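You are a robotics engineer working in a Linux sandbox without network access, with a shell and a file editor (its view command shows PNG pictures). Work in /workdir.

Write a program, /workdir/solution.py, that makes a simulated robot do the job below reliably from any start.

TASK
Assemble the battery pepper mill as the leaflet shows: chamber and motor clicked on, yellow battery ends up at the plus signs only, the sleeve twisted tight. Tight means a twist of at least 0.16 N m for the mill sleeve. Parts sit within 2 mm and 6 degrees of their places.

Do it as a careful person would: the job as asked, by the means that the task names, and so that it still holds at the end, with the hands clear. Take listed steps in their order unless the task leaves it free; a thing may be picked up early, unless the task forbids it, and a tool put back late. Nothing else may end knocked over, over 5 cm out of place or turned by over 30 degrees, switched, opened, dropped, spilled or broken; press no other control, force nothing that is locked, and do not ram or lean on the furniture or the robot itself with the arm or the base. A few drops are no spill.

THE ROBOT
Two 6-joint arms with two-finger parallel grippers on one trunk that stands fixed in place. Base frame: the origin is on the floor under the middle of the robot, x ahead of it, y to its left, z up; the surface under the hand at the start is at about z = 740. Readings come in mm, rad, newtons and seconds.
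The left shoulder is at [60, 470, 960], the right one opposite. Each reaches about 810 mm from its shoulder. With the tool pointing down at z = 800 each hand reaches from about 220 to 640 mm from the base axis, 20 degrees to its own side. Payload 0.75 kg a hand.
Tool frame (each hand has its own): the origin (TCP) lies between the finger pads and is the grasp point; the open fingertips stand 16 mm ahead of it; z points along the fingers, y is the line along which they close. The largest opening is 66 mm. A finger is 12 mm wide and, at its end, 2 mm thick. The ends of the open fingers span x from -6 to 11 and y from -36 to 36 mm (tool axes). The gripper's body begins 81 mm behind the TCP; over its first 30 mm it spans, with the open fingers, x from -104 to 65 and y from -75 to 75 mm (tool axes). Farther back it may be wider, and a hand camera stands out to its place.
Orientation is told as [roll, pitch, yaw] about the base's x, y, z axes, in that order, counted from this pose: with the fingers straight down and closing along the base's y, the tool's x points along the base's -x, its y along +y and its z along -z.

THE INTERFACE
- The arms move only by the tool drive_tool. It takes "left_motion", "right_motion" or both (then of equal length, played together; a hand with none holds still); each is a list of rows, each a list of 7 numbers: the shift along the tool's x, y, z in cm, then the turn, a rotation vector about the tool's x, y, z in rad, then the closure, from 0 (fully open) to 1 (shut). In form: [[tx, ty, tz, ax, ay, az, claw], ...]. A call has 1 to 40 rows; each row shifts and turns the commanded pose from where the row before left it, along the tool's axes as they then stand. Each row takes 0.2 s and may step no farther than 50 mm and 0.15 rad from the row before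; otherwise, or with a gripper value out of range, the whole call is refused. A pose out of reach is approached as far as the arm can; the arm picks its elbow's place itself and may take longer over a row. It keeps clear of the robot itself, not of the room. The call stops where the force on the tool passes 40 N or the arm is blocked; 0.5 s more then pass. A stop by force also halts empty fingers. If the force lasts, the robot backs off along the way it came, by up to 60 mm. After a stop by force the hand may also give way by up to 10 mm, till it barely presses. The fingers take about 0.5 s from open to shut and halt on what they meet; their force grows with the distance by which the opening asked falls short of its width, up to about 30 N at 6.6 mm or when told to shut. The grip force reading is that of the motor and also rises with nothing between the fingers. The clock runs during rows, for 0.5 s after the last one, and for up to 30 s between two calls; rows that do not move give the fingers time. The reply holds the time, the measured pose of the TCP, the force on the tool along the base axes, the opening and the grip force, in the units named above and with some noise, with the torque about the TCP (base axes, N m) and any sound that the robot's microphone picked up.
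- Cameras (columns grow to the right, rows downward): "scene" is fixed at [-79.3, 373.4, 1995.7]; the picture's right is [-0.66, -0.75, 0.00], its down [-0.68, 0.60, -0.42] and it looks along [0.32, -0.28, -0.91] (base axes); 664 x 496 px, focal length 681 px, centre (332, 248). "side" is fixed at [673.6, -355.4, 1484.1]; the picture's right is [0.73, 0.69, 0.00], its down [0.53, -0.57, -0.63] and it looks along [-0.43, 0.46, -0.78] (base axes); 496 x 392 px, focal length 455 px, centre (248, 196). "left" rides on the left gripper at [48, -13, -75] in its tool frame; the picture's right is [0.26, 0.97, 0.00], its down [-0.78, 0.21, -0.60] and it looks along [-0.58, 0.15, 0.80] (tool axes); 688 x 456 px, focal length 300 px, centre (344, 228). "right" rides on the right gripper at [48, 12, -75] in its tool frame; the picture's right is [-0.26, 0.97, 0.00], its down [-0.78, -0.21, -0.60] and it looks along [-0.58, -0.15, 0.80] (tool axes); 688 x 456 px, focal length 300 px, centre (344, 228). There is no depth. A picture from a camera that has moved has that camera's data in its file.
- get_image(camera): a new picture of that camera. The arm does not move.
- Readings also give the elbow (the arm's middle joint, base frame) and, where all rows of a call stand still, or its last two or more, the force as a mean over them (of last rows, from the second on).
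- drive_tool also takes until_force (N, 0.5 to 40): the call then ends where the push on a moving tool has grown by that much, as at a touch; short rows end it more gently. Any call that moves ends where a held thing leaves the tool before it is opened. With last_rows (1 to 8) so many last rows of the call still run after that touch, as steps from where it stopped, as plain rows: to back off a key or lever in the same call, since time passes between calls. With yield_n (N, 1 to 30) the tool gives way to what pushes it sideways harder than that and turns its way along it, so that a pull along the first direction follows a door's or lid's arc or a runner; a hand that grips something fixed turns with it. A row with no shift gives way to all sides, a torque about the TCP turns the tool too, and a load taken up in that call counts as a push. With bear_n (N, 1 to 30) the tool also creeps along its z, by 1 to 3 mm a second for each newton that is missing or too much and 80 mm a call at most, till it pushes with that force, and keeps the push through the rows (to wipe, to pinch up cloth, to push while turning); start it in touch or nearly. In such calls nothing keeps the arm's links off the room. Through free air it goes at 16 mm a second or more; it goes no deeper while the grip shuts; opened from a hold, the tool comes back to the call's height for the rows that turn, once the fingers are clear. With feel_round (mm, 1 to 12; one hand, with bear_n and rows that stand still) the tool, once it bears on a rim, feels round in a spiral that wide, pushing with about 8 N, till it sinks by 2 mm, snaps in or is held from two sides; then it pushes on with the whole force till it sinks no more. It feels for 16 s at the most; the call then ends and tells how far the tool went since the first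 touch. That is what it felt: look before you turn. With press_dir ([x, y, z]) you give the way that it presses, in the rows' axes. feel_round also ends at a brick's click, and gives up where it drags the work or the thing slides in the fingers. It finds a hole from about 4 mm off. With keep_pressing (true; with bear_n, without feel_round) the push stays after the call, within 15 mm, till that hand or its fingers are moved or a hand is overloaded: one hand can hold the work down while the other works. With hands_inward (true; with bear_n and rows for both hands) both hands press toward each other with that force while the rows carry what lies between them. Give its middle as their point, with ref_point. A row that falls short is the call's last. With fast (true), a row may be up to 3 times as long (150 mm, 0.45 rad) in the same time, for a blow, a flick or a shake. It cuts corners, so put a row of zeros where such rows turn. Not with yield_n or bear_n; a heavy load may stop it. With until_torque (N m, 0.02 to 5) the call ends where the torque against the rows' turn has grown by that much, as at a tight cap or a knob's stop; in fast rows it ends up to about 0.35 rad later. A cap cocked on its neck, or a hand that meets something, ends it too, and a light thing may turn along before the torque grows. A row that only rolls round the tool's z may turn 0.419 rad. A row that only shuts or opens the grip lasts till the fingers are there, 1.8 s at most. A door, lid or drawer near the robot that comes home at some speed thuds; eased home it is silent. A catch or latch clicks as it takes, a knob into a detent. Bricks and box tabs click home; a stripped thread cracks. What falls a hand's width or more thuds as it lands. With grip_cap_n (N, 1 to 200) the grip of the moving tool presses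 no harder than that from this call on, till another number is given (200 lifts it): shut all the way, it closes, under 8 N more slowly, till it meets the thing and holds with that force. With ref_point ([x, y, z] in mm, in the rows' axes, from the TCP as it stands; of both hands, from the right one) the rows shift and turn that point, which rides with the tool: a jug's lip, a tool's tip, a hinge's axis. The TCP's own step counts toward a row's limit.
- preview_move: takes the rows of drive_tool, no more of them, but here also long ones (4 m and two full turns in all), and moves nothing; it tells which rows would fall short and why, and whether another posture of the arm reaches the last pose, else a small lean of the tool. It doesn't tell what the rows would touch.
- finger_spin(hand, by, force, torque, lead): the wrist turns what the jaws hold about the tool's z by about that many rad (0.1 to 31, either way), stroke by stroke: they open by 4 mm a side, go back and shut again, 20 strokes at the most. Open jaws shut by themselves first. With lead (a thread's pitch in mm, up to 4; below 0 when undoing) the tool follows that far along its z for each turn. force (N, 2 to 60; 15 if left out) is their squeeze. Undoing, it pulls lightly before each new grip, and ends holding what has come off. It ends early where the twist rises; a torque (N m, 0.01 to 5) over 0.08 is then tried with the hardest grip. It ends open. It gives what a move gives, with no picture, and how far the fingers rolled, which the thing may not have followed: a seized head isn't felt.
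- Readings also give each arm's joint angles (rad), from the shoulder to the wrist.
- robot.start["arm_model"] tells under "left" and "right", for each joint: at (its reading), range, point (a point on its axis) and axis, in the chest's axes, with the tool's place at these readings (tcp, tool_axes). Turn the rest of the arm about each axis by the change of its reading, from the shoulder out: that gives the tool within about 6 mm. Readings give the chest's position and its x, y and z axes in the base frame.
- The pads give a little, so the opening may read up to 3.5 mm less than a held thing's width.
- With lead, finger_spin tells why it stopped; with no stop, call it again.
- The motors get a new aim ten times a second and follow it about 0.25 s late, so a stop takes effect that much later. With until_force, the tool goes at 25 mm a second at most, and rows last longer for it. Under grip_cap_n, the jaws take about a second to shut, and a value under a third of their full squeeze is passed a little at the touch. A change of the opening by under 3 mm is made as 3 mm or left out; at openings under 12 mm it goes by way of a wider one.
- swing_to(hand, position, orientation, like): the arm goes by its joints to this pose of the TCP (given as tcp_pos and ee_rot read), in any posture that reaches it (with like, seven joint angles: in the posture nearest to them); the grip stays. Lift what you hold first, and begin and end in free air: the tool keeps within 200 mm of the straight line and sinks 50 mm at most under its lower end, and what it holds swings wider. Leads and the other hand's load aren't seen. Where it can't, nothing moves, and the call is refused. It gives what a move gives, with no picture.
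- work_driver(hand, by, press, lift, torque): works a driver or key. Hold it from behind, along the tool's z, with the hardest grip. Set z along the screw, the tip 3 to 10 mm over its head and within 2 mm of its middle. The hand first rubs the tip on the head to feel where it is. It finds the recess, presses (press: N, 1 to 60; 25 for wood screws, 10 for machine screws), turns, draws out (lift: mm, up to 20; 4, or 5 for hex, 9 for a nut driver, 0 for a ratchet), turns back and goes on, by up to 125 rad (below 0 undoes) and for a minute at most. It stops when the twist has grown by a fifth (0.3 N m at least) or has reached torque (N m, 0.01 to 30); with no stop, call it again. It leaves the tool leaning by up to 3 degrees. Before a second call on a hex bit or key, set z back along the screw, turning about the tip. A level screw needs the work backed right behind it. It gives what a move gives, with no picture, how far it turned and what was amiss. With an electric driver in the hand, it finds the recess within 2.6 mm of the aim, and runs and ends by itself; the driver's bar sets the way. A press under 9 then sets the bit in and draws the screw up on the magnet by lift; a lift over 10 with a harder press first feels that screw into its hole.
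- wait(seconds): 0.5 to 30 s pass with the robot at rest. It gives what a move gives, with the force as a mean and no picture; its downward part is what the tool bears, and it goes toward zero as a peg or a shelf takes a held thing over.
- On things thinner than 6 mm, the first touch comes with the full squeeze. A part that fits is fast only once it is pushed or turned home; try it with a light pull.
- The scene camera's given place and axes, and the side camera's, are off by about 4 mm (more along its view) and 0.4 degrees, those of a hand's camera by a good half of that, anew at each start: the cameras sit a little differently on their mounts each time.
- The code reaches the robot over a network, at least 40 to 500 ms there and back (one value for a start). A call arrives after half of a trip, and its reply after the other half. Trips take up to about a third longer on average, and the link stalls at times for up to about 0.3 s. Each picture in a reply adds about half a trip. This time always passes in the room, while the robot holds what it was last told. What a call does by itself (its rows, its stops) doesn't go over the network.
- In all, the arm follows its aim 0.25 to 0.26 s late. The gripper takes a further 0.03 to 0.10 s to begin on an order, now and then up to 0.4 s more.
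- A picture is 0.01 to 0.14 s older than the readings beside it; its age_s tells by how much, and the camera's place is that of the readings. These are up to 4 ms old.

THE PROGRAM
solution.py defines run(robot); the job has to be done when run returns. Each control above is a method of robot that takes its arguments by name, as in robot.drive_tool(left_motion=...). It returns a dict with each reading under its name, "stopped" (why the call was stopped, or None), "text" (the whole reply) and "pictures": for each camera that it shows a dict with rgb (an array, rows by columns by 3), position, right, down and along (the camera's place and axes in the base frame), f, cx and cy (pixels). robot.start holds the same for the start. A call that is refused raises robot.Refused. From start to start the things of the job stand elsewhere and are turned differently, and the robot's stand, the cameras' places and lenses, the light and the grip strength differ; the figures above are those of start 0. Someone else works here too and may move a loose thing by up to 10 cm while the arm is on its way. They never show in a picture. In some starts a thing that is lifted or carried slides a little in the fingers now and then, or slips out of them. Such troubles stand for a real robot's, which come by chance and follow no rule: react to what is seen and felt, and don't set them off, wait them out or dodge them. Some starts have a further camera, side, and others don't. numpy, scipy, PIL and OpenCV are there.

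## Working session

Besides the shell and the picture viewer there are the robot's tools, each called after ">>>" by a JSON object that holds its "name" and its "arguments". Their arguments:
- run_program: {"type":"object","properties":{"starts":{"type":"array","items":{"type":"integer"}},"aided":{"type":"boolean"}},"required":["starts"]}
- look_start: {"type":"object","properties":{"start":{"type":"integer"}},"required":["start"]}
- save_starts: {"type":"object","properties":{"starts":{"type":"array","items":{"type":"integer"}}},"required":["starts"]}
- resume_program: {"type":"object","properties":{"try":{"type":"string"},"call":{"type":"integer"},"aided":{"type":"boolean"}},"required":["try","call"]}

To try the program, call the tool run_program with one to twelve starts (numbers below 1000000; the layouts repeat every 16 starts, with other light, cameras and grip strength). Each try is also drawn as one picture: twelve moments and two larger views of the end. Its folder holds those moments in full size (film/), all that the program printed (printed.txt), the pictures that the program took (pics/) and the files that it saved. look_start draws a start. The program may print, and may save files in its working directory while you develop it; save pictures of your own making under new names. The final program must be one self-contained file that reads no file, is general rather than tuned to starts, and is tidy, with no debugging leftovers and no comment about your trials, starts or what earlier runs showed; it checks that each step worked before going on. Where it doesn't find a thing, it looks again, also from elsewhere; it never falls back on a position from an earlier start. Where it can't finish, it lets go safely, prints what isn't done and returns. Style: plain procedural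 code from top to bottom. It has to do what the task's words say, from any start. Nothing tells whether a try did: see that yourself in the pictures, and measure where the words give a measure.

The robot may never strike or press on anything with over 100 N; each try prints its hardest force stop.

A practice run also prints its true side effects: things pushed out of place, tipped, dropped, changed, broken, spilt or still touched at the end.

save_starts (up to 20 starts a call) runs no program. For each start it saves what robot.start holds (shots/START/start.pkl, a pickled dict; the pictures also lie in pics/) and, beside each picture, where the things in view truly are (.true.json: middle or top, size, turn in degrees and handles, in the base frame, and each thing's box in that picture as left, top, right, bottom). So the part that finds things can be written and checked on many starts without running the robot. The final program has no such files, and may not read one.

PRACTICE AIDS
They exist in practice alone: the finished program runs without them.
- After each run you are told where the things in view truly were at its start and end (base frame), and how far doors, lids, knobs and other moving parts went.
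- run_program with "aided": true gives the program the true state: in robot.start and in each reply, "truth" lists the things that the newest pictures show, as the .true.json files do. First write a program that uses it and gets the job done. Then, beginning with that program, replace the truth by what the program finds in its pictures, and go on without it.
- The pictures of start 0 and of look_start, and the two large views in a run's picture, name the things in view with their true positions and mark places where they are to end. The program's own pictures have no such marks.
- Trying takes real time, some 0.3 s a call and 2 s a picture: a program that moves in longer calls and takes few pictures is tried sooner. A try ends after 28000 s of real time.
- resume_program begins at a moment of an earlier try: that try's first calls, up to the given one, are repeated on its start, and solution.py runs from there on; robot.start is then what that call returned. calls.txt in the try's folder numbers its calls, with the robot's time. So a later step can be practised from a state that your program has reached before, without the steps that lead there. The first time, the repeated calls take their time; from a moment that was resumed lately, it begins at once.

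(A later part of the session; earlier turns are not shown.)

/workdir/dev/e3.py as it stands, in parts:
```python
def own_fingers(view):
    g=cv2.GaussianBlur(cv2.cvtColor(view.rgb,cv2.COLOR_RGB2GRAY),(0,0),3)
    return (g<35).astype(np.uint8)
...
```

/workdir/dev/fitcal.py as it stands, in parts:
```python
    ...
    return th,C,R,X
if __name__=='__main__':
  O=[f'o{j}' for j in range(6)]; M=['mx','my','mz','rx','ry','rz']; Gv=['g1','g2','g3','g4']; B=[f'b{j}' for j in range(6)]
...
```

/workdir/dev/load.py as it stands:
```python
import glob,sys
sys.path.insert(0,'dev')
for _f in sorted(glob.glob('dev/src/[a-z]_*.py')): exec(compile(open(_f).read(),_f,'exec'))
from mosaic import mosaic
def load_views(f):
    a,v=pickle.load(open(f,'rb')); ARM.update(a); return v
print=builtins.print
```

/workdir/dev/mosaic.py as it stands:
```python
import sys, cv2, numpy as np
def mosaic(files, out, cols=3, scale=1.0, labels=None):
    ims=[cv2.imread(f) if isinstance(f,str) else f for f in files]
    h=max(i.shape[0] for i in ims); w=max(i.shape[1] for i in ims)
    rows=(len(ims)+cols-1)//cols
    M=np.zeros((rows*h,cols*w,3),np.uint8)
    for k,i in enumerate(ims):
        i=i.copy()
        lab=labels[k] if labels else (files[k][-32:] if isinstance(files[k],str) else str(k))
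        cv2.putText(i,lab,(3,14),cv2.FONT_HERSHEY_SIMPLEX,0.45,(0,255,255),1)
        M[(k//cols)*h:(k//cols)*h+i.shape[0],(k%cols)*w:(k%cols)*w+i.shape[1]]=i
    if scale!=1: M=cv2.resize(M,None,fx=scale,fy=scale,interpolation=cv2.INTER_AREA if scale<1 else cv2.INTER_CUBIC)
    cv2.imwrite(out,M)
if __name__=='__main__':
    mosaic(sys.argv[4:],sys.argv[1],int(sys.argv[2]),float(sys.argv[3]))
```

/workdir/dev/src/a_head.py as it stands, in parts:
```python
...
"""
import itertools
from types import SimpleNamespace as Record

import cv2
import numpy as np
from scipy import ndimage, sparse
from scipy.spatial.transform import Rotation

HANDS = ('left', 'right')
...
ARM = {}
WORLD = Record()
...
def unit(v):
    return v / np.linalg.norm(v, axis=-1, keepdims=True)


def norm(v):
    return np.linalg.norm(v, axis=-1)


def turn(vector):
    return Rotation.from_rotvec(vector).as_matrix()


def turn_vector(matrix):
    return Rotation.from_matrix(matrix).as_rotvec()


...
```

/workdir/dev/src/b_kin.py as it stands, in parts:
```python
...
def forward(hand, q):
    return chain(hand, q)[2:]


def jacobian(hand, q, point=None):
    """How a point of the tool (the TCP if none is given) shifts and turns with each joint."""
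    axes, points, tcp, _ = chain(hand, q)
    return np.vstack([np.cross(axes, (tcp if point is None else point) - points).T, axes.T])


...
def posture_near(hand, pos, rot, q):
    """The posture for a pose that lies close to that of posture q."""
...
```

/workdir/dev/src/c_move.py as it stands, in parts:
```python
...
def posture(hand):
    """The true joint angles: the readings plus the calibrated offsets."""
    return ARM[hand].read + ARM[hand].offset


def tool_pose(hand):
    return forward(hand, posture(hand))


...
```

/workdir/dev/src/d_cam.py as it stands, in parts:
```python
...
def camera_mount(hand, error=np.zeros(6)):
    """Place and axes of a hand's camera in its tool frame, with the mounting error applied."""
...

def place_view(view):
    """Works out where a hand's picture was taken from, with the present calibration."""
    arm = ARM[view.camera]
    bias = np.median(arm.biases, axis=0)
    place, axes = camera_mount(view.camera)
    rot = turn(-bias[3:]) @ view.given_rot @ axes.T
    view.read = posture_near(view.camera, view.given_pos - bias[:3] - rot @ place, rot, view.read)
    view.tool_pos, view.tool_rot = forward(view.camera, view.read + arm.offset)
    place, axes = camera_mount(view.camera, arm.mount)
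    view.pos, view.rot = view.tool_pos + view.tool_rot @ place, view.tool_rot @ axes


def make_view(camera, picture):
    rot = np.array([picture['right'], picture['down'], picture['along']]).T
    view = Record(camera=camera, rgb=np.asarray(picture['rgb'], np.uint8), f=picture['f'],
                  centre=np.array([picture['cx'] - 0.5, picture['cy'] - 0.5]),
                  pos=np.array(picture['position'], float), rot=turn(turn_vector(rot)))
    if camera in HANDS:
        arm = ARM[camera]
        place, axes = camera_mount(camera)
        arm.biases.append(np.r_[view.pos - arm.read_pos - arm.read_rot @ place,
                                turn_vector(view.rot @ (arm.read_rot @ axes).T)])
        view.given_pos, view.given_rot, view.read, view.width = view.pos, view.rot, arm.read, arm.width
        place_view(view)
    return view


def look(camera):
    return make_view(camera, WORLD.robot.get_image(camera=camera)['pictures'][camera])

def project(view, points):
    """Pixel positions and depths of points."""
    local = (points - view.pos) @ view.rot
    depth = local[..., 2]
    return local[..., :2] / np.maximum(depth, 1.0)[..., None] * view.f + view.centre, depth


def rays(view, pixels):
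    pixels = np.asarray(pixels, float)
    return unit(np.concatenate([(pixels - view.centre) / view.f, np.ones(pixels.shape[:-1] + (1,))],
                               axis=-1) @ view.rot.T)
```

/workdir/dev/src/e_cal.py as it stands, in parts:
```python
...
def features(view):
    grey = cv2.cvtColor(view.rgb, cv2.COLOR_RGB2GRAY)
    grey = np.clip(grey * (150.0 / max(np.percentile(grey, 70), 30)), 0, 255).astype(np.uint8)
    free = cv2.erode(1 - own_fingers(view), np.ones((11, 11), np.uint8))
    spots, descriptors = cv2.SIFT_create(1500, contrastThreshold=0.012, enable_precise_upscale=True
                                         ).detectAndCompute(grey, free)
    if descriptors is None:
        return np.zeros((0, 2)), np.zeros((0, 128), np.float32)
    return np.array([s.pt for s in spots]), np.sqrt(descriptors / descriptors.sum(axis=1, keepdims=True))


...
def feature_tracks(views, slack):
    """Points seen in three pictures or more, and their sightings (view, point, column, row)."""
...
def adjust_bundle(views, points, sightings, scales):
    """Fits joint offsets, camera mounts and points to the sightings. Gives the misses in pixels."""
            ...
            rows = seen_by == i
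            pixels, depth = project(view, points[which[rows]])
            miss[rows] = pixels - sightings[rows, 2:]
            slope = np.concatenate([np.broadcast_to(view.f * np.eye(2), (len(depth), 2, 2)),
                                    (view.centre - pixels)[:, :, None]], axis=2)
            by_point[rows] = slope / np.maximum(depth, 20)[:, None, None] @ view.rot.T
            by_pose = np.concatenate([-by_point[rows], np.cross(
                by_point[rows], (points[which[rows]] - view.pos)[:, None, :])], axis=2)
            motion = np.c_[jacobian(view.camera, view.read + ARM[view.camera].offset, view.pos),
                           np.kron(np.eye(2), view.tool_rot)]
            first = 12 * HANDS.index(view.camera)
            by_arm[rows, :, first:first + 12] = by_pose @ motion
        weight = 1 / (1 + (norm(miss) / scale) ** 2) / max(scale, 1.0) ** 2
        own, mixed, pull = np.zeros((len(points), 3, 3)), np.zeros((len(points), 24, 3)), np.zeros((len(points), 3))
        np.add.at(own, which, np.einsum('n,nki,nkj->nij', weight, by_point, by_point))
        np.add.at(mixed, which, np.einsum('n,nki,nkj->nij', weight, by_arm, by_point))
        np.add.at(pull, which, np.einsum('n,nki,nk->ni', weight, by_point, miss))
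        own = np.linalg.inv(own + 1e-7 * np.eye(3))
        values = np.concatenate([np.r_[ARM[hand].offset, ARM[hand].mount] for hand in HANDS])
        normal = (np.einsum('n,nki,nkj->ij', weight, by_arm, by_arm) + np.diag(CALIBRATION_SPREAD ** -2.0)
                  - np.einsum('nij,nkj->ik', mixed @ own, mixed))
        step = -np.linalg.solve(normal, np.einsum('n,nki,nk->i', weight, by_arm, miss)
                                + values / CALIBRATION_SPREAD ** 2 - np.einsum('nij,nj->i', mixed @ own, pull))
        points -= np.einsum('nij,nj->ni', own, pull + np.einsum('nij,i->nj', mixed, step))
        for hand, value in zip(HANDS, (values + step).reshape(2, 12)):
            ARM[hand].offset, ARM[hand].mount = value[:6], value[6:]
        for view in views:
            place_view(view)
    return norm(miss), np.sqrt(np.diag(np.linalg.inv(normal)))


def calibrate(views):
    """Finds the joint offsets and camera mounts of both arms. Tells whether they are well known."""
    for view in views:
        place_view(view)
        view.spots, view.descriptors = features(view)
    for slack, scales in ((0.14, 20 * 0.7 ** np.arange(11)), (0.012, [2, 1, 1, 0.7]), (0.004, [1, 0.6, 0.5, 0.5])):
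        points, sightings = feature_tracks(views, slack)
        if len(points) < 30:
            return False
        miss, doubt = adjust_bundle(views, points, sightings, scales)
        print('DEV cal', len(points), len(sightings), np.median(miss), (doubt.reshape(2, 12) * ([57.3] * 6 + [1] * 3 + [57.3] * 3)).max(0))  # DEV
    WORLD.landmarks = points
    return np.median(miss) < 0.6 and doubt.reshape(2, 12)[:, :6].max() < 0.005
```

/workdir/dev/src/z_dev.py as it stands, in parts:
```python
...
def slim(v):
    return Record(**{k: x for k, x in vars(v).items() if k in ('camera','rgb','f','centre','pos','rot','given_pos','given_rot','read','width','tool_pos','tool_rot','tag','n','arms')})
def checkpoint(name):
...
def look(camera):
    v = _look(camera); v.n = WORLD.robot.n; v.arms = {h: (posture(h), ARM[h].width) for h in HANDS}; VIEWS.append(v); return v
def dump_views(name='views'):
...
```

View /workdir/dev/m1.png

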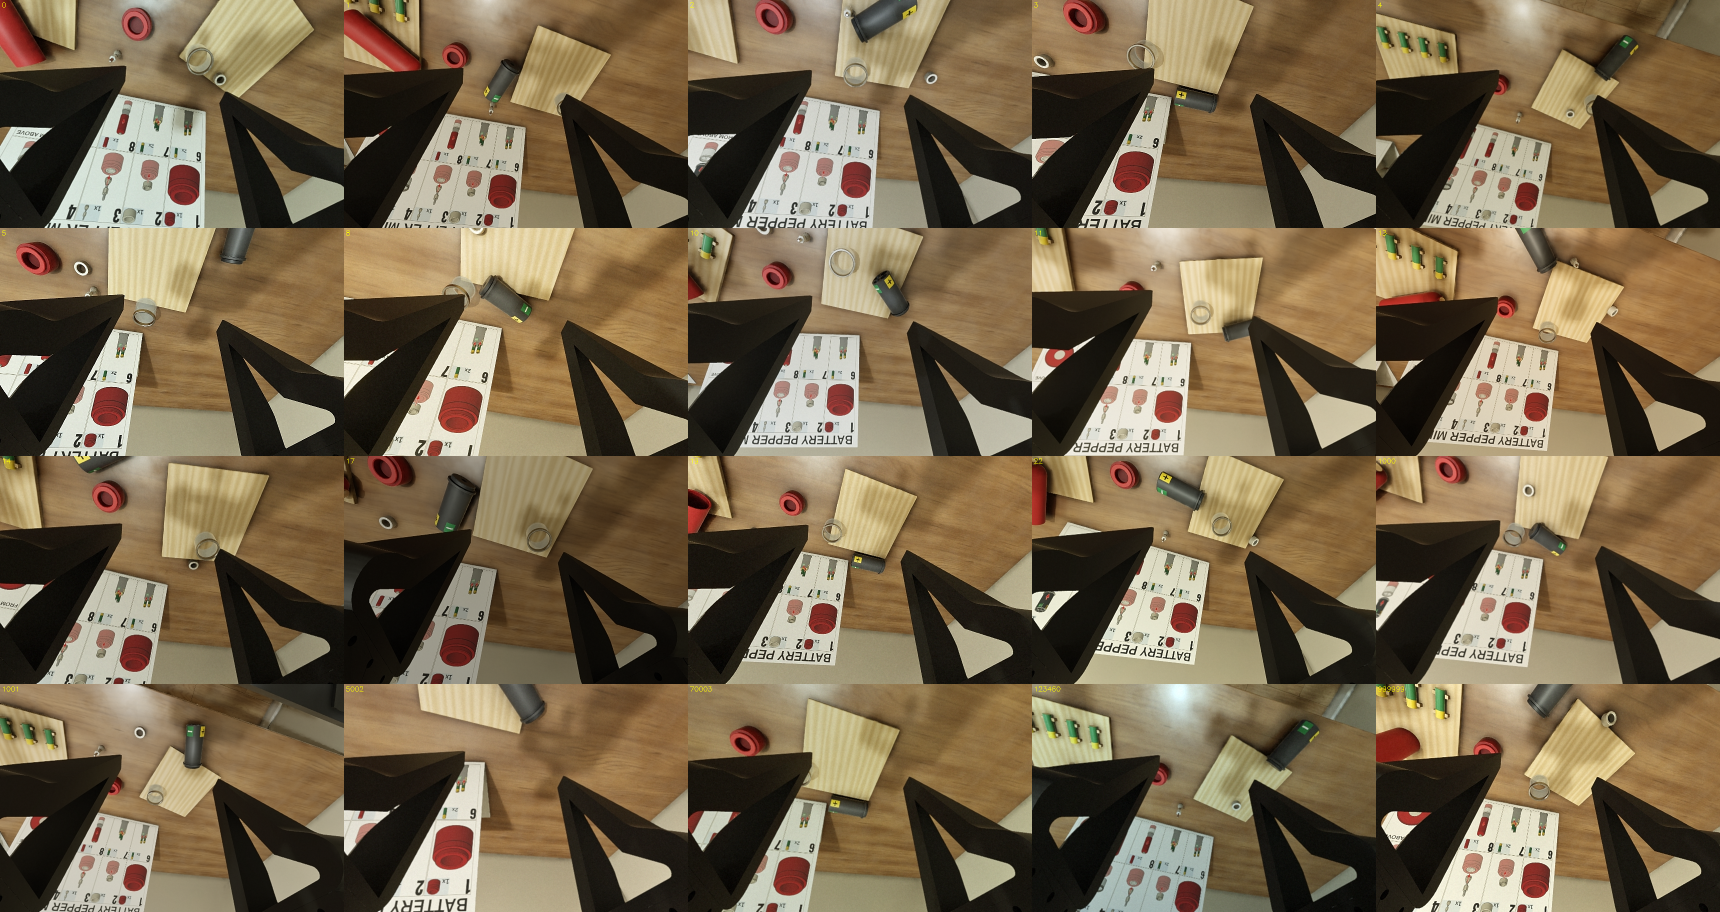

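```bash
cd /workdir; cat > dev/src/d_shape.py <<'E'
# ---------------------------------------------------------------- shapes of the parts

GRAIN, BORDER = 0.25, 40.0


def revolve(kind, outline, colours):
    """A round part. Its outline runs counterclockwise as (radius, height, chamfer) corners."""
    outline = np.array(outline, float)
    corners, chamfers = outline[:, :2], outline[:, 2]
    ways = unit(np.roll(corners, -1, axis=0) - corners)
    radius, height = corners.max(axis=0)
    half = round((radius + BORDER) / GRAIN)
    solid = np.zeros((round((height + 2 * BORDER) / GRAIN), 2 * half), np.uint8)
    for side in (1, -1):
        cv2.fillPoly(solid, [np.rint((corners * [side, 1] + [0, BORDER]) / GRAIN + [half, 0]).astype(np.int32)], 1)
    field = GRAIN * (ndimage.distance_transform_edt(1 - solid) - ndimage.distance_transform_edt(solid))
    return Record(kind=kind, corners=corners, chamfers=chamfers, ways=ways, normals=ways[:, ::-1] * [1, -1],
                  radius=radius, height=height, field=field[:, half:].astype(np.float32), colours=colours)


def shape_distance(shape, points):
    """Signed distance of points (in the part's frame) from its surface, up to about BORDER."""
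    rows, columns = shape.field.shape
    row = np.clip((points[..., 2] + BORDER) / GRAIN + 0.5, 0, rows - 1).astype(int)
    column = np.clip(np.hypot(points[..., 0], points[..., 1]) / GRAIN + 0.5, 0, columns - 1).astype(int)
    return shape.field[row, column]


FOOT = revolve('foot', [(0, 0, 0), (26, 0, 1), (26, 34, 0.7), (22, 34, 0), (22, 41, 0.7), (13.2, 41, 0.7),
                        (13.2, 29, 0), (0, 29, 0)], ['red'])
RING = revolve('ring', [(8.3, 0, 0), (13, 0, 0.7), (13, 16, 0.7), (8.3, 16, 0.7)], ['pale'])
SHAFT = revolve('shaft', [(0, 0, 0), (8, 0, 0.7), (8, 9, 0), (4, 22, 0), (2.8, 22, 0), (2.8, 32, 0), (6, 32, 0),
                          (6, 44, 0), (2.8, 44, 0), (2.8, 58, 0), (0, 58, 0)], ['pale'])
CHAMBER = revolve('chamber', [(22.5, 0, 0), (26, 0, 0), (26, 37, 0), (26, 45, 0.7), (22.5, 45, 0.7),
                              (22.5, 37, 0)], [])
MOTOR = revolve('motor', [(0, 0, 0), (22, 0, 0.7), (22, 5, 0), (26, 5, 0.7), (26, 10, 0.7), (22, 10, 0),
                          (22, 105, 0.7), (0, 105, 0)], ['dark', 'green', 'yellow'])
BATTERY = revolve('battery', [(0, 0, 0), (7, 0, 0.5), (7, 37, 0), (7, 49, 0.5), (0, 49, 0)], ['green', 'yellow'])
SLEEVE = revolve('sleeve', [(23, 0, 0), (26, 0, 0.5), (26, 134, 0), (20, 140, 0), (8, 140, 0), (8, 146, 0), (0, 146, 0),
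                            (0, 120, 0), (23, 120, 0)], ['red'])


# ---------------------------------------------------------------- shape of a gripper

def convex(sections):
    """A convex solid through rectangles (z, x from, x to, y from, y to): its corners and planes."""
    corners = np.array([(x, y, s[0]) for s in sections for x in s[1:3] for y in s[3:5]], float)
    return Record(corners=corners, planes=np.unique(ConvexHull(corners).equations.round(4), axis=0))


# The finger on the tool's +y side when shut, and the rest of the gripper.
FINGER = [convex([(16.5, 0, 8, 0, 2), (0, -4, 11.5, 1.5, 9), (-20, -13, 16, 3, 18), (-42, -20, 21, 5, 25)]),
          convex([(-38, -19, 22, 5, 24), (-44, -23, 26, 5, 27), (-57, -24, 26, 5, 31), (-72, -22, 21, 5, 36)])]
BODY = [convex([(-70, -24, 24, -76, 76), (-102, -36, 30, -76, 76)]),
        convex([(-68, 38, 60, -24, 24), (-92, 25, 65, -24, 24)]),
        convex([(-92, -104, -85, -24, 24), (-112, -106, -20, -24, 24), (-140, -85, -20, -24, 24)]),
        convex([(-100, -40, 26, -24, 24), (-150, -38, 38, -38, 38), (-225, -38, 38, -38, 38)])]


def crosses(solid, origin, ends, margin):
    """Which of the straight lines from the origin to the ends pass through a convex solid."""
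    normals = solid.planes[:, :3]
    outside = normals @ origin + solid.planes[:, 3] - margin
    rate = (ends - origin) @ normals.T
    at = -outside / np.where(np.abs(rate) < 1e-9, 1e-9, rate)
    return np.where(rate < 0, at, 0).max(axis=-1) < np.where(rate >= 0, at, 1).min(axis=-1).clip(max=1)


def behind_grippers(view, points, margin=1.0):
    """Which points a gripper hides in a picture."""
    hidden = np.zeros(len(points), bool)
    for hand, (pos, rot, width) in view.hands.items():
        origin, ends = (view.pos - pos) @ rot, (points - pos) @ rot
        for side in (1, -1):
            flip, gap = np.array([1, side, 1]), np.array([0, width / 2, 0])
            for solid in FINGER:
                hidden |= crosses(solid, origin * flip - gap, ends * flip - gap, margin)
        if hand != view.camera:
            for solid in BODY:
                hidden |= crosses(solid, origin, ends, margin + 2)
    return hidden


def gripper_mask(view):
    """The pixels of a picture that show a gripper."""
    rows, columns = view.rgb.shape[:2]
    grid = np.stack(np.meshgrid(np.arange(4, columns, 8), np.arange(4, rows, 8)), axis=-1)
    hidden = behind_grippers(view, view.pos + 2000 * rays(view, grid).reshape(-1, 3), 1.5)
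    return cv2.resize(hidden.reshape(grid.shape[:2]).astype(np.uint8), (columns, rows),
                      interpolation=cv2.INTER_NEAREST)


E
cat > dev/src/f_fit.py <<'E'
# ---------------------------------------------------------------- fitting a part to pictures

MARCH = np.r_[np.arange(1.0, 8, 1.0), 8 * 1.12 ** np.arange(24)]


def new_part(shape, pos, rot):
    """A part whose pose is given in the base frame, or in the tool frame of the hand that holds it."""
    return Record(shape=shape, pos=np.array(pos, float), rot=rot, hand=None, score=0.0)


def middle(part):
    return part.pos + part.rot[:, 2] * part.shape.height / 2


def carrier(part, view=None):
    """The frame that a part's pose is given in, now or at the time of a picture."""
    if part.hand is None:
        return np.zeros(3), np.eye(3)
    return tool_pose(part.hand) if view is None else view.hands[part.hand][:2]


def world_pose(part, view=None):
    pos, rot = carrier(part, view)
    return pos + rot @ part.pos, rot @ part.rot


def ring_points(radius, height, azimuth):
    radius, height, azimuth = np.broadcast_arrays(radius, height, azimuth)
    return np.stack([radius * np.cos(azimuth), radius * np.sin(azimuth), height], axis=-1)


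def model_edges(shape, eye, spacing):
    """Points on the edges that face the eye (part's frame), the edges' directions, and outward normals."""
    count = int(np.clip(2 * np.pi * shape.radius / spacing, 16, 72))
    azimuth = (np.arange(count) + 0.5)[:, None] * 2 * np.pi / count
    sight = np.stack(np.broadcast_arrays(eye[0] * np.cos(azimuth) + eye[1] * np.sin(azimuth), eye[2]),
                     axis=-1) - shape.corners
    way_in, normal_in = np.roll(shape.ways, 1, axis=0), np.roll(shape.normals, 1, axis=0)
    bisector = unit(normal_in + shape.normals)
    before, after, across = ((sight * n).sum(axis=-1) > 0 for n in (normal_in, shape.normals, bisector))
    early = shape.corners - shape.chamfers[:, None] * way_in
    late = shape.corners + shape.chamfers[:, None] * shape.ways
    spot = np.where((before == after)[..., None], (early + late) / 2,
                    np.where((before == across)[..., None], late, early))
    shown = (before | after) & (shape.corners[:, 0] > 0)
    shown &= np.diff(np.floor(np.arange(count + 1)[:, None] * shape.corners[:, 0] / shape.radius), axis=0) > 0
    points = [ring_points(spot[..., 0], spot[..., 1], azimuth)[shown]]
    ways = [ring_points(np.ones(len(early)), 0.0, azimuth + np.pi / 2)[shown]]
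    normals = [ring_points(bisector[:, 0], bisector[:, 1], azimuth)[shown]]
    for a, b, normal in zip(late, np.roll(early, -1, axis=0), shape.normals):
        cosine = (a[0] - normal[1] * (eye[2] - a[1]) / max(normal[0], 1e-6)) / max(np.hypot(*eye[:2]), 1e-6)
        if normal[0] > 0.3 and abs(cosine) < 0.97:
            steps = int(norm(b - a) / spacing + 0.7)
            line = a + (b - a) * (np.arange(steps)[:, None] + 0.5) / max(steps, 1)
            for angle in np.arctan2(eye[1], eye[0]) + np.arccos(cosine) * np.array([1, -1]):
                points.append(ring_points(line[:, 0], line[:, 1], angle))
                ways.append(np.tile(ring_points(*unit(b - a), angle), (steps, 1)))
                normals.append(np.tile(ring_points(*normal, angle), (steps, 1)))
    return np.concatenate(points), np.concatenate(ways), np.concatenate(normals)


def behind_part(part, view, points):
    """Which points (base frame) a part hides in a picture. Clear plastic hides nothing."""
    pos, rot = world_pose(part, view)
    local, shape = (points - pos) @ rot, part.shape
    toward = unit((view.pos - pos) @ rot - local)
    centre = np.array([0, 0, shape.height / 2]) - local
    along, size = (centre * toward).sum(axis=1), np.hypot(shape.radius, shape.height / 2)
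    near = ((centre ** 2).sum(axis=1) - along ** 2 < size ** 2) & (along > -size)
    steps = (along[near, None] - size).clip(min=0) + MARCH
    marched = local[near, None] + steps[..., None] * toward[near, None]
    inside = shape_distance(shape, marched) < 0
    if shape is CHAMBER:
        inside &= marched[..., 2] > 37
    near[near] = inside.any(axis=1)
    return near


def sample(image, pixels):
    pixels = pixels.astype(np.float32)
    return cv2.remap(image, pixels[..., 0], pixels[..., 1], cv2.INTER_LINEAR, borderMode=cv2.BORDER_REPLICATE)


def edge_evidence(part, view, others, spread):
    """For each visible edge point: how it moves with the pose, and the nearest edges in the picture."""
    pos, rot = world_pose(part, view)
    frame, centre = carrier(part, view)[1], pos + rot[:, 2] * part.shape.height / 2
    pixel_size = max(norm(view.pos - centre), 60) / view.f
    points, ways, normals = (a @ rot.T for a in model_edges(part.shape, (view.pos - pos) @ rot, 4 * pixel_size))
    points += pos
    pixels, depth = project(view, points)
    keep = (depth > 25) & np.all((pixels > 3) & (pixels < np.array(view.rgb.shape[1::-1]) - 4), axis=1)
    for hides in [lambda p: behind_grippers(view, p)] + [partial(behind_part, o, view) for o in [part] + others]:
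        keep[keep] = ~hides((points + 0.6 * normals)[keep])
    if keep.sum() < 6:
        return None
    points, ways, pixels, depth = points[keep], ways[keep], pixels[keep], depth[keep]
    by_point = np.concatenate([np.broadcast_to(view.f * np.eye(2), (len(depth), 2, 2)),
                               (view.centre - pixels)[:, :, None]], axis=2) / depth[:, None, None] @ view.rot.T
    along = unit(np.einsum('nij,nj->ni', by_point, ways))
    across = along[:, ::-1] * [1, -1]
    by_shift = np.einsum('ni,nij->nj', across, by_point)
    slopes = np.c_[by_shift @ frame, np.cross(points - centre, by_shift) @ frame]
    reach = int(np.clip(2 * np.percentile(norm(slopes * spread), 80) + 3, 4, 30))
    offsets = np.arange(-reach, reach + 1.0)
    line = pixels[:, None] + offsets[:, None] * across[:, None]
    strip = [sample(view.tone, line + k * along[:, None]) for k in (-1.5, 0, 1.5)]
    strength = norm(np.gradient(sum(strip), axis=1)) / 3
    lengthwise = norm(strip[2] - strip[0]) / 3
    left, mid, right = strength[:, :-2], strength[:, 1:-1], strength[:, 2:]
    clean = (mid - 1.5 * lengthwise[:, 1:-1]).clip(min=0)
    weight = np.where((mid > left) & (mid >= right), clean ** 2 / (clean ** 2 + 3.0 ** 2), 0)
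    if part.shape.colours:
        likeness = sample(colour_map(view, part.shape.colours), line)
        weight *= 0.2 + 0.8 * ndimage.maximum_filter1d(likeness, 5, axis=1)[:, 1:-1] / 255
    found = offsets[1:-1] + 0.5 * (left - right) / np.minimum(left - 2 * mid + right, -1e-6)
    best = np.argsort(-weight, axis=1)[:, :5]
    return slopes, np.take_along_axis(found, best, axis=1), np.take_along_axis(weight, best, axis=1)


def best_shift(slopes, found, weight, spread, pull, starts):
    """The change of pose that lays most edge points on edges, tried from several starts."""
    scaled = (slopes * spread).astype(np.float32)
    found, weight = found.astype(np.float32), weight.astype(np.float32)
    products = (scaled[:, :, None] * scaled[:, None, :]).reshape(-1, 36)
    shift = np.random.default_rng(0).normal(size=(starts, 6)).astype(np.float32)
    shift[0] = 0
    for width in (3.0, 2.5, 2.0, 1.6, 1.3, 1.0, 0.8, 0.7) if starts > 1 else (1.0, 0.8, 0.7, 0.7):
        moved = (shift @ scaled.T)[:, :, None]
        match = weight / (1 + ((found - moved) / (2 * width)) ** 2) ** 3
        score = match.max(axis=2).mean(axis=1)
        share = match / (match.sum(axis=2, keepdims=True) + 0.3) / (10 * width ** 2)
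        normal = (share.sum(axis=2) @ products).reshape(-1, 6, 6) + np.eye(6)
        shift = np.linalg.solve(normal, ((share * found).sum(axis=2) @ scaled + pull / spread)[..., None])[..., 0]
        order = np.argsort(-score)[:max(1, len(shift) * 2 // 3)]
        shift, score, normal = shift[order].astype(np.float32), score[order], normal[order]
    return shift[0] * spread, score[0], np.linalg.inv(normal[0]) * np.outer(spread, spread)


def fit_part(part, views, spread, others=(), starts=30):
    """Moves a part to where its edges lie in the pictures, and scores the match from 0 to 1.

    The spread tells how far it may be off: shifts and turns about its middle, in its carrier's axes.
    """
    spread, total = np.array(spread, float), np.zeros(6)
    others = [other for other in others if other is not part]
    for stage in range(3):
        evidence = [edge_evidence(part, view, others, spread * (stage == 0)) for view in views]
        evidence = [e for e in evidence if e]
        if not evidence:
            part.score, part.support = 0.0, 0
            return 0.0
        slopes, found, weight = (np.concatenate(e) for e in zip(*evidence))
        some = slice(None, None, len(slopes) // 700 + 1 if stage == 0 else 1)
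        shift, part.score, part.doubt = best_shift(slopes[some], found[some], weight[some], spread, -total,
                                                   1 if stage else starts)
        centre, total = middle(part) + shift[:3], total + shift
        part.rot, part.support = turn(shift[3:]) @ part.rot, len(slopes)
        part.pos = centre - part.rot[:, 2] * part.shape.height / 2
    return part.score


E
python3 - <<'E'
p='/workdir/dev/src/a_head.py'; s=open(p).read()
s=s.replace("import itertools\n","import itertools\nfrom functools import partial\n").replace("from scipy import ndimage, sparse\n","from scipy import ndimage\nfrom scipy.spatial import ConvexHull\n")
open(p,'w').write(s)
p='/workdir/dev/src/d_cam.py'; s=open(p).read()
s=s.replace("""    view.tool_pos, view.tool_rot = forward(view.camera, view.read + arm.offset)
""","""    view.reads[view.camera] = view.read
    view.hands = {hand: (*forward(hand, q + ARM[hand].offset), view.widths[hand]) for hand, q in view.reads.items()}
    view.tool_pos, view.tool_rot = view.hands[view.camera][:2]
""")
open(p,'w').write(s)
E
cat > /tmp/col.py <<'E'
exec(open('dev/load.py').read())
for s in (0,6,7,9,12,15):
    V=load_views('runs/006_start%d/views.pkl'%s)
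    W=pickle.load(open('runs/006_start%d/ck_cal.pkl'%s,'rb'))[2]; LM=W['landmarks']
    for cam in HANDS:
        T=[];Wh=[]
        for v in V:
            if v.camera!=cam: continue
            v.hands={cam:(v.tool_pos,v.tool_rot,v.width)}
            g=np.stack(np.meshgrid(np.arange(280,520,10),np.arange(-280,450,10),[740.]),-1).reshape(-1,3)
            for P,out in ((g,T),(LM[(LM[:,2]>790)&(LM[:,1]>-150)]+[0,6,0],Wh)):
                px,d=project(v,P); ok=(d>30)&(px[:,0]>2)&(px[:,0]<685)&(px[:,1]>2)&(px[:,1]<453)&~behind_grippers(v,P)
                out.append(v.rgb[px[ok,1].astype(int),px[ok,0].astype(int)])
        T=np.concatenate(T).astype(float); Wh=np.concatenate(Wh).astype(float); Wh=Wh[Wh.min(1)>np.percentile(Wh.min(1),60)]
        t=np.median(T,0); w=np.median(Wh,0)
        print(s,cam,t,w,t/w, (t/w)/(t/w)[1])
E
python3 /tmp/col.py
```

```text
0 left [140. 123.  92.] [189. 200. 190.] [0.74 0.61 0.48] [1.2  1.   0.79]
0 right [153. 123.  87.] [214. 215. 205.] [0.71 0.57 0.42] [1.25 1.   0.74]
6 left [157. 135. 101.] [198. 201. 185.] [0.79 0.67 0.55] [1.18 1.   0.81]
6 right [155. 123.  84.] [209. 206. 190.] [0.74 0.6  0.44] [1.24 1.   0.74]
7 left [156. 130.  93.] [205. 207. 189.] [0.76 0.63 0.49] [1.21 1.   0.78]
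7 right [147. 111.  69.] [201. 191. 167.] [0.73 0.58 0.41] [1.26 1.   0.71]
9 left [144. 119.  80.] [190. 188. 165.] [0.76 0.63 0.48] [1.2  1.   0.77]
9 right [161. 120.  72.] [215. 199. 169.] [0.75 0.6  0.43] [1.24 1.   0.71]
12 left [149. 128.  89.] [200. 203. 182.] [0.74 0.63 0.49] [1.18 1.   0.78]
12 right [143. 115.  72.] [194. 188. 161.] [0.74 0.61 0.45] [1.21 1.   0.73]
15 left [159. 135.  95.] [214. 212. 189.] [0.74 0.64 0.5 ] [1.17 1.   0.79]
15 right [163. 132.  89.] [213.5 211.  188. ] [0.76 0.63 0.47] [1.22 1.   0.76]
```

```bash
cd /workdir; python3 - <<'E'
p='/workdir/dev/src/d_cam.py'; s=open(p).read()
a=s.index('def place_view'); b=s.index('def project')
s=s[:a]+'''def place_view(view):
    """Works out where a picture was taken from, and where both hands were, with the present calibration."""
    hand, arm = view.camera, ARM[view.camera]
    bias = np.median(arm.biases, axis=0)
    place, axes = camera_mount(hand)
    rot = turn(-bias[3:]) @ view.given_rot @ axes.T
    view.reads[hand] = posture_near(hand, view.given_pos - bias[:3] - rot @ place, rot, view.reads[hand])
    view.hands = {h: (*forward(h, view.reads[h] + ARM[h].offset), view.widths[h]) for h in view.reads}
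    place, axes = camera_mount(hand, arm.mount)
    pos, rot = view.hands[hand][:2]
    view.pos, view.rot = pos + rot @ place, rot @ axes


def look(hand):
    """A new picture from a hand's camera."""
    picture, arm = WORLD.robot.get_image(camera=hand)['pictures'][hand], ARM[hand]
    view = Record(camera=hand, rgb=np.asarray(picture['rgb'], np.uint8), f=picture['f'], layers={},
                  centre=np.array([picture['cx'], picture['cy']]) - 0.5, given_pos=np.array(picture['position']),
                  given_rot=turn(turn_vector(np.array([picture['right'], picture['down'], picture['along']]).T)),
                  reads={h: ARM[h].read for h in HANDS}, widths={h: ARM[h].width for h in HANDS})
    place, axes = camera_mount(hand)
    arm.biases.append(np.r_[view.given_pos - arm.read_pos - arm.read_rot @ place,
                            turn_vector(view.given_rot @ (arm.read_rot @ axes).T)])
    place_view(view)
    return view


'''+s[b:]
s+='''def in_picture(view, pixels, depth):
    return (depth > 25) & np.all((pixels > 3) & (pixels < np.array(view.rgb.shape[1::-1]) - 4), axis=-1)


def sample(image, pixels):
    pixels = pixels.astype(np.float32)
    return cv2.remap(image, pixels[..., 0], pixels[..., 1], cv2.INTER_LINEAR,
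                     borderMode=cv2.BORDER_REPLICATE).astype(np.float32)


# ---------------------------------------------------------------- colours

def ramp(value, zero, one):
    return np.clip((value - zero) / (one - zero), 0, 1)


def balance_white(views, points):
    """Takes each camera's white from the paper around the printed points that it sees."""
    for hand in HANDS:
        colours = []
        for view in (v for v in views if v.camera == hand):
            pixels, depth = project(view, points + [0, 6, 0])
            pixels = pixels[in_picture(view, pixels, depth)].astype(int)
            colours.append(view.rgb[pixels[:, 1], pixels[:, 0]])
        colours = np.concatenate(colours)
        ARM[hand].white = np.median(colours[colours.min(axis=1) >= np.percentile(colours.min(axis=1), 70)], axis=0)


def layers(view):
    """A picture's tones, for finding edges, and how like each colour its pixels are (0 to 255)."""
    if not view.layers:
        image = cv2.GaussianBlur(view.rgb, (0, 0), 0.7) / ARM[view.camera].white.astype(np.float32)
        red, green, blue = cv2.split(np.log(image + 0.06))
        warm, sunny, light = red - green, green - blue, image.max(axis=2)
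        grey = ramp(np.abs(warm), 0.2, 0.12) * ramp(np.abs(sunny), 0.21, 0.13)
        maps = dict(red=ramp(warm - sunny, 0.2, 0.45), green=ramp(warm, -0.12, -0.3),
                    yellow=ramp(sunny - np.abs(warm), 0.45, 0.7), pale=grey * ramp(light, 0.2, 0.35),
                    dark=grey * ramp(light, 0.55, 0.4),
                    board=ramp(warm, 0.17, 0.12) * ramp(sunny, 0.12, 0.2) * ramp(light, 0.4, 0.55),
                    tone=(0.8 * image) ** 0.7)
        view.layers = {name: (255 * m.clip(0, 1)).astype(np.uint8) for name, m in maps.items()}
    return view.layers


def colour_map(view, colours):
    return np.maximum.reduce([layers(view)[name] for name in colours])


'''
open(p,'w').write(s)
p='/workdir/dev/src/f_fit.py'; s=open(p).read()
a=s.index('def sample'); b=s.index('def edge_evidence')
s=s[:a]+s[b:]
s=s.replace("keep = (depth > 25) & np.all((pixels > 3) & (pixels < np.array(view.rgb.shape[1::-1]) - 4), axis=1)","keep = in_picture(view, pixels, depth)")
s=s.replace("sample(view.tone,","sample(layers(view)['tone'],")
open(p,'w').write(s)
p='/workdir/dev/src/e_cal.py'; s=open(p).read()
s=s.replace("own_fingers(view)","gripper_mask(view)").replace("jacobian(view.camera, view.read + ARM","jacobian(view.camera, view.reads[view.camera] + ARM").replace("np.kron(np.eye(2), view.tool_rot)","np.kron(np.eye(2), view.hands[view.camera][1])")
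s=s.replace("    WORLD.landmarks = points\n","    WORLD.landmarks = points\n    balance_white(views, points[points[:, 2] > 790])\n")
open(p,'w').write(s)
p='/workdir/dev/src/z_dev.py'; s=open(p).read()
s=s.replace("('camera','rgb','f','centre','pos','rot','given_pos','given_rot','read','width','tool_pos','tool_rot','tag','n','arms')})","('camera','rgb','f','centre','pos','rot','given_pos','given_rot','reads','widths','hands','tag','n')}, layers={})")
s=s.replace(" v.arms = {h: (posture(h), ARM[h].width) for h in HANDS};","")
open(p,'w').write(s)
E
cat > dev/load.py <<'E'
import glob,sys,json
sys.path.insert(0,'dev')
for _f in sorted(glob.glob('dev/src/[a-z]_*.py')): exec(compile(open(_f).read(),_f,'exec'))
from mosaic import mosaic
print=builtins.print
def load_views(f):
    a,V=pickle.load(open(f,'rb')); ARM.update(a); V=[v for v in V if v.camera in HANDS]
    for v in V:
        v.layers={}
        if not hasattr(v,'hands'): v.hands={v.camera:(v.tool_pos,v.tool_rot,v.width)}; v.reads={v.camera:v.read}; v.widths={v.camera:v.width}
    return V
def load_survey(s):
    V=load_views('runs/006_start%d/views.pkl'%s)
    WORLD.landmarks=L=pickle.load(open('runs/006_start%d/ck_cal.pkl'%s,'rb'))[2]['landmarks']; balance_white(V,L[L[:,2]>790]); return V
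def overlay(v,parts,focus=None,n=420,zoom=1.5,g=0.75,size=None):
    focus=focus or parts[0]; p,R=world_pose(focus,v); c,d=project(v,p+R[:,2]*focus.shape.height/2)
    r=(size or zoom*np.hypot(focus.shape.radius,focus.shape.height/2))/max(d,50)*v.f
    M=np.array([[2*r/n,0,c[0]-r],[0,2*r/n,c[1]-r]])
    im=cv2.warpAffine(v.rgb[...,::-1],M,(n,n),flags=cv2.INTER_CUBIC|cv2.WARP_INVERSE_MAP)
    im=np.clip((im/255.)**g*270,0,255).astype(np.uint8)
    for part in parts:
        p,R=world_pose(part,v); P,W,N=model_edges(part.shape,(v.pos-p)@R,max(d,50)/v.f*r/20)[:3]; P=P@R.T+p; Q=P+0.6*N@R.T
        k=~behind_grippers(v,Q)
        for o in parts: k&=~behind_part(o,v,Q)
        for x in (project(v,P[k])[0]-c+r)*n/(2*r):
            if np.abs(x).max()<3000: cv2.circle(im,(int(x[0]*8),int(x[1]*8)),8,(255,255,0) if part is focus else (255,0,255),-1,cv2.LINE_AA,3)
    return im
E
cat > /tmp/f1.py <<'E'
exec(open('dev/load.py').read())
S=load_survey(0); wh={h:ARM[h].white for h in HANDS}
V=load_views('runs/007_start0/views.pkl')
for h in HANDS: ARM[h].white=wh[h]
ims=[]
for sh,p,vi in ((FOOT,(371,133,740),(6,7,8)),(CHAMBER,(394,264,750),(9,10,11)),(RING,(425,332,750),(10,11,9)),(SHAFT,(440,98,740),(6,8,14))):
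    P=new_part(sh,np.array(p)+[2,-2,0],np.eye(3)); t=time.time()
    fit_part(P,S,[3,3,2,.05,.05,.01]); print(sh.kind,'survey',P.pos,P.rot[:,2]*57.3,P.score,P.support,time.time()-t)
    t=time.time(); fit_part(P,[V[i] for i in vi],[1,1,1,.02,.02,.01]); print(sh.kind,'close',P.pos,P.rot[:,2]*57.3,P.score,P.support,np.sqrt(np.diag(P.doubt)),time.time()-t)
    ims+=[overlay(V[i],[P],zoom=1.2) for i in vi[::2]]
mosaic(ims,'dev/m1.png',4,1)
E
python3 /tmp/f1.py
```

```text
foot survey [369.82 133.93 738.77] [ 0.4  -0.51 57.3 ] 0.55563635 1216 0.9324922561645508
foot close [370.69 133.73 738.51] [-0.03 -0.1  57.3 ] 0.3844574 783 [0.12 0.09 0.2  0.01 0.01 0.01] 0.21103572845458984
chamber survey [392.27 265.49 749.36] [ 0.39 -0.12 57.3 ] 0.5391985 1748 0.3923768997192383
chamber close [393.53 264.86 748.93] [ 0.22  0.31 57.3 ] 0.37622866 914 [0.12 0.09 0.15 0.   0.   0.01] 0.14763832092285156
ring survey [423.68 334.18 748.56] [-1.38  0.11 57.28] 0.5944531 442 0.09625601768493652
ring close [424.07 333.88 748.87] [-1.3   0.02 57.29] 0.44746238 138 [0.57 0.41 0.57 0.02 0.02 0.01] 0.0205380916595459
shaft survey [439.54  99.49 737.87] [-0.09  0.2  57.3 ] 0.31393182 868 0.3571758270263672
shaft close [439.64  99.48 737.37] [ 0.27  0.07 57.3 ] 0.2858316 352 [0.28 0.12 0.36 0.01 0.01 0.01] 0.14782190322875977dev/src/f_fit.py:125: RuntimeWarning: overflow encountered in power
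  match = weight / (1 + ((found - moved) / (2 * width)) ** 2) ** 3
```

View /workdir/dev/m1.png

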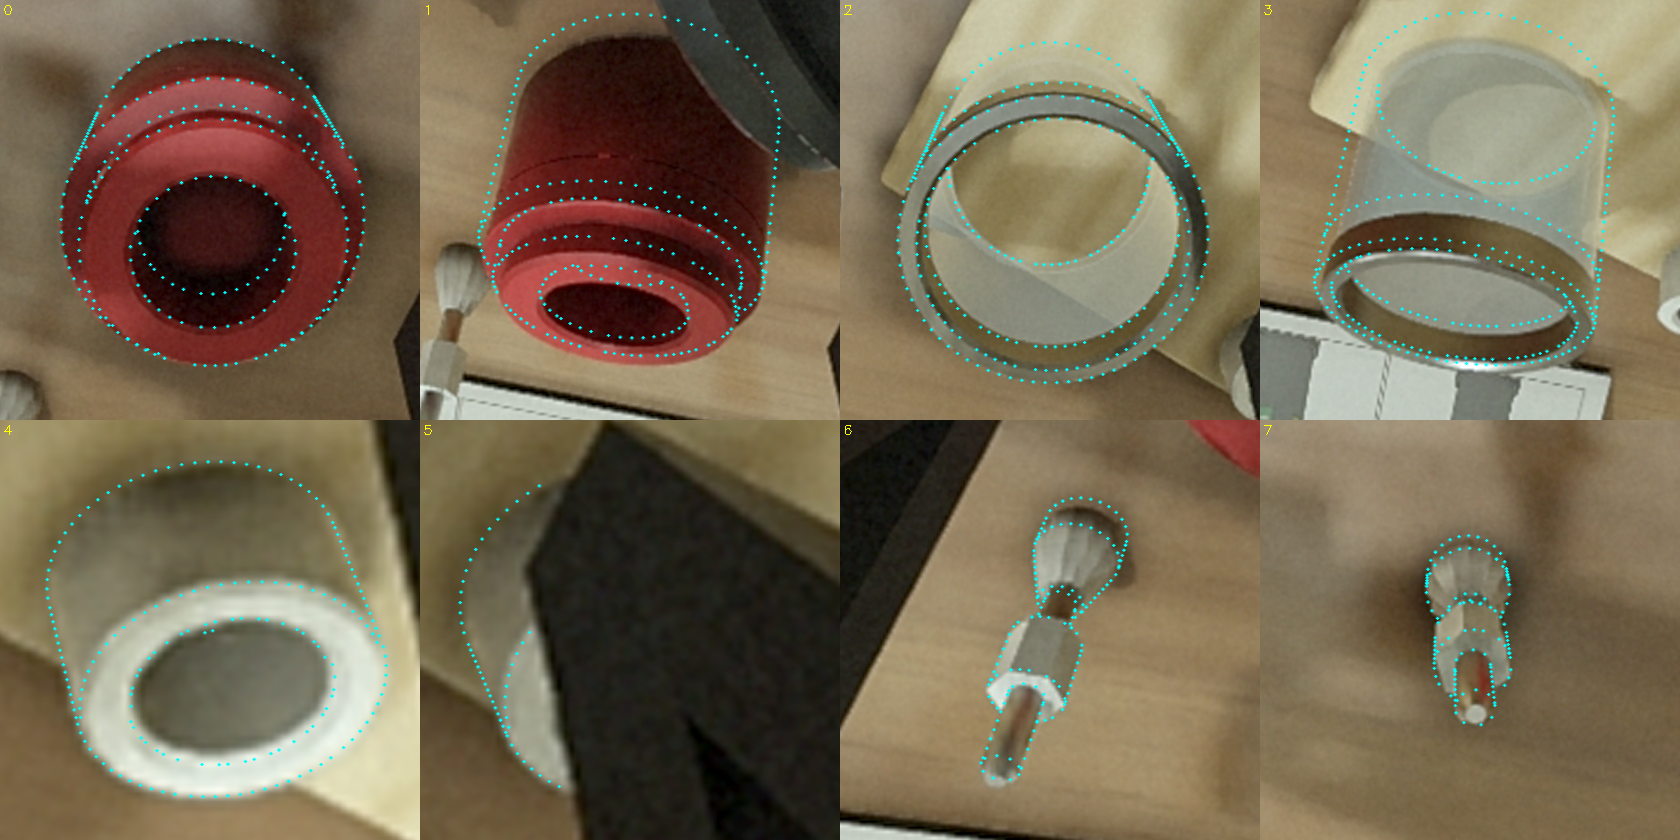

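```bash
cd /workdir; cat > /tmp/f2.py <<'E'
exec(open('dev/load.py').read())
S=load_survey(0); wh={h:ARM[h].white for h in HANDS}
V=load_views('runs/007_start0/views.pkl')
for h in HANDS: ARM[h].white=wh[h]
A=S+[V[i] for i in (0,6,7,8,9,10,11,13,14,15,16,17,29,30,31,32,33)]
for v in A: v.spots,v.descriptors=features(v)
pts,sg=feature_tracks(A,0.012)
def report():
  for i,v in enumerate(A):
    r=sg[sg[:,0]==i]; px,d=project(v,pts[r[:,1].astype(int)]); e=px-r[:,2:]
    if len(r): print(i,v.camera,getattr(v,'tag',''),len(r),np.median(e,0),np.median(norm(e)).round(2),np.median(d).round())
report()
for h in HANDS: print(np.degrees(ARM[h].offset),ARM[h].mount[:3],np.degrees(ARM[h].mount[3:]))
m,d=adjust_bundle(A,pts,sg,[2,1,1,.7,.5,.5]); print(np.median(m))
for h in HANDS: print(np.degrees(ARM[h].offset),ARM[h].mount[:3],np.degrees(ARM[h].mount[3:]))
E
python3 /tmp/f2.py
```

```text
0 left  159 [0.13 0.2 ] 0.73 349.0
1 left  134 [-0.   -0.03] 0.52 389.0
2 left  147 [ 0.05 -0.03] 0.53 281.0
3 left  56 [-0.13  0.  ] 0.67 297.0
4 left  98 [-0.31 -0.13] 1.11 335.0
5 left  126 [0.1  0.06] 0.68 370.0
6 left  156 [ 0.05 -0.07] 0.58 270.0
7 left  97 [-0.08 -0.04] 0.47 327.0
8 left  152 [-0.09  0.  ] 0.52 275.0
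9 left  185 [ 0.19 -0.07] 0.74 311.0
10 left  150 [-0.03 -0.17] 0.58 309.0
11 left  126 [-0.05  0.23] 0.79 245.0
12 left  120 [0.03 0.28] 0.51 485.0
13 right  115 [-0.16 -0.04] 0.68 351.0
14 right  151 [-0.01  0.03] 0.52 398.0
15 right  81 [0.03 0.14] 0.7 411.0
16 right  78 [-0.01  0.15] 0.28 314.0
17 right  161 [0.01 0.  ] 0.45 333.0
18 right  128 [-0.07 -0.15] 0.71 372.0
19 right  91 [0.04 0.04] 0.8 381.0
20 right  134 [-0.01 -0.11] 0.42 354.0
21 right  103 [0.08 0.13] 0.76 323.0
22 right  202 [-0.01 -0.03] 0.5 354.0
23 right  121 [-0.   0.2] 0.51 389.0
24 right  113 [ 0.01 -0.08] 0.63 285.0
25 right  62 [ 0.16 -0.37] 0.78 477.0
26 left finger 169 [-0.04 -0.08] 0.42 263.0
27 left foot 26 [ 0.36 -0.16] 0.93 220.0
28 left foot 39 [ 0.22 -0.23] 0.86 247.0
29 left foot 128 [-0.2  -0.05] 0.49 324.0
30 left chamber/ring 42 [ 0.55 -0.11] 0.89 207.0
31 left chamber/ring 47 [0.32 0.23] 0.6 234.0
32 left chamber/ring 126 [ 0.08 -0.21] 0.42 299.0
33 left chamber/ring 55 [-0.04 -0.36] 0.6 228.0
34 left shaft 10 [ 0.57 -0.19] 1.57 191.0
35 left shaft 24 [ 0.2  -0.11] 0.37 657.0
36 left shaft 25 [0.29 0.01] 0.78 628.0
37 left motor 33 [0.46 0.08] 1.06 294.0
38 right battery 18 [-0.56  1.08] 1.92 114.0
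39 right battery 24 [0.24 0.3 ] 1.34 142.0
40 right battery 72 [ 0.12 -0.17] 0.49 411.0
41 right sleeve 63 [0.21 0.52] 1.41 243.0
42 right sleeve 25 [0.03 0.04] 1.89 286.0
[-0.32  0.31 -0.28  0.18  0.78  1.97] [-2.22 -1.56  0.61] [ 0.12 -0.12  0.01]
[-0.65  0.09 -0.3   2.14  0.59 -2.52] [-3.46 -1.27  0.57] [ 0.19  0.19 -0.  ]
0.3848973689365012
[-0.28  0.38 -0.25  0.19  0.74  1.96] [-1.96 -1.41  0.97] [ 0.14 -0.17  0.01]
[-0.65  0.11 -0.23  2.15  0.53 -2.53] [-3.72 -1.29  0.41] [ 0.19  0.23 -0.  ]
```

```bash
cd /workdir; cat > /tmp/f3.py <<'E'
exec(open('dev/load.py').read())
S=load_survey(0); wh={h:ARM[h].white for h in HANDS}
V=load_views('runs/007_start0/views.pkl')
for h in HANDS: ARM[h].white=wh[h]
def hough(views,pos,rot,R,H0,H1,sc=8):
    r,h,a=np.meshgrid(np.arange(0.5,R,0.25),np.arange(H0,H1,0.25),np.arange(48)*np.pi/24)
    acc=0
    for v in views:
        P=ring_points(r,h,a)@rot.T+pos; px,d=project(v,P); t=unit(np.roll(px,-1,2)-np.roll(px,1,2)); n=t[...,::-1]*[1,-1]
        im=layers(v)['tone']; sh=px.shape[:3]; f=lambda q: sample(im,q.reshape(sh[0],-1,2)).reshape(sh+(3,))
        g=norm(f(px+.5*n)-f(px-.5*n)); g2=np.maximum(norm(f(px+1.5*n)-f(px+.5*n)),norm(f(px-.5*n)-f(px-1.5*n))); l=norm(f(px+.5*t)-f(px-.5*t))
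        c=(g-1.5*l).clip(0); w=(g>g2)*c**2/(c**2+16)
        m=gripper_mask(v); w*=(sample(m,px.reshape(sh[0],-1,2)).reshape(sh)<.5)*in_picture(v,px,d)
        acc=acc+w.mean(2)*(100/np.median(d))**2
    acc=acc/acc.max(); im=cv2.applyColorMap((acc**1.5*255).astype(np.uint8),cv2.COLORMAP_INFERNO)
    mx=(acc==ndimage.maximum_filter(acc,7))&(acc>0.4)
    print([(float(r[i,j,0]),float(h[i,j,0]),round(float(acc[i,j]),2)) for i,j in zip(*np.nonzero(mx))])
    im=cv2.resize(im,None,fx=sc/4,fy=sc/4,interpolation=cv2.INTER_NEAREST)[::-1].copy()
    for x in range(5,int(R),5): im[::4,int((x-.5)*sc)]=200; cv2.putText(im,str(x),(int(x*sc),12),0,.35,(255,255,255))
    for y in range(0,int(H1),5): yy=im.shape[0]-1-int((y-H0)*sc); im[yy,::4]=200; cv2.putText(im,str(y),(0,yy),0,.35,(255,255,255))
    return im
if __name__=='__main__':
  ims=[]
  for sh,p,vi in ((FOOT,(370.4,133.8,740),(6,7,8)),(CHAMBER,(393.2,265,750),(9,10,11)),(RING,(424,334,750),(10,11)),(SHAFT,(439.6,99.5,740),(6,7,8,14))):
    ims.append(hough([V[i] for i in vi]+[v for v in S if 0<project(v,np.array(p))[1]<260],np.array(p),np.eye(3),30,-4,62,10))
  cv2.imwrite('dev/m1.png',np.hstack(ims))
E
python3 /tmp/f3.py
```

```text
[(25.75, 0.0, 0.41), (26.0, 1.5, 0.46), (26.25, 3.5, 0.42), (18.25, 31.5, 0.42), (21.0, 32.25, 0.42), (25.75, 33.0, 0.92), (21.25, 33.25, 0.4), (24.75, 35.0, 0.63), (22.0, 36.0, 0.42), (21.0, 36.5, 0.42), (14.75, 37.25, 0.45), (21.5, 39.25, 0.97), (13.25, 40.0, 1.0), (14.5, 40.75, 0.73), (12.25, 41.75, 0.72), (21.0, 41.75, 0.75), (13.5, 42.5, 0.74), (21.25, 43.25, 0.42), (11.25, 46.0, 0.43), (0.5, 57.5, 0.62), (2.25, 58.25, 0.5), (0.5, 58.75, 0.52), (1.75, 61.75, 0.52)]
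[(22.0, -0.5, 0.62), (24.0, 33.25, 0.45), (22.0, 36.5, 0.77), (25.75, 36.5, 0.52), (24.5, 37.0, 0.42), (22.0, 38.25, 0.51), (21.0, 38.5, 0.54), (26.0, 39.5, 0.45), (25.0, 41.5, 0.42), (22.0, 43.25, 0.88), (23.0, 44.25, 1.0), (25.5, 44.25, 0.71), (20.75, 45.25, 0.48), (22.75, 46.5, 0.49), (0.5, 53.25, 0.4)]
[(8.0, -3.5, 0.45), (13.0, -2.75, 0.42), (13.0, -0.25, 0.78), (16.5, 0.0, 0.41), (13.0, 1.75, 0.41), (3.0, 3.75, 0.42), (13.0, 9.25, 0.42), (10.75, 11.5, 0.44), (8.25, 13.75, 0.98), (13.0, 14.25, 1.0), (10.75, 16.5, 0.5)]
[(7.75, 0.5, 0.41), (8.0, 5.75, 0.5), (3.75, 18.0, 0.41), (5.5, 41.75, 0.64), (2.75, 42.0, 0.77), (1.5, 57.75, 1.0)]
```

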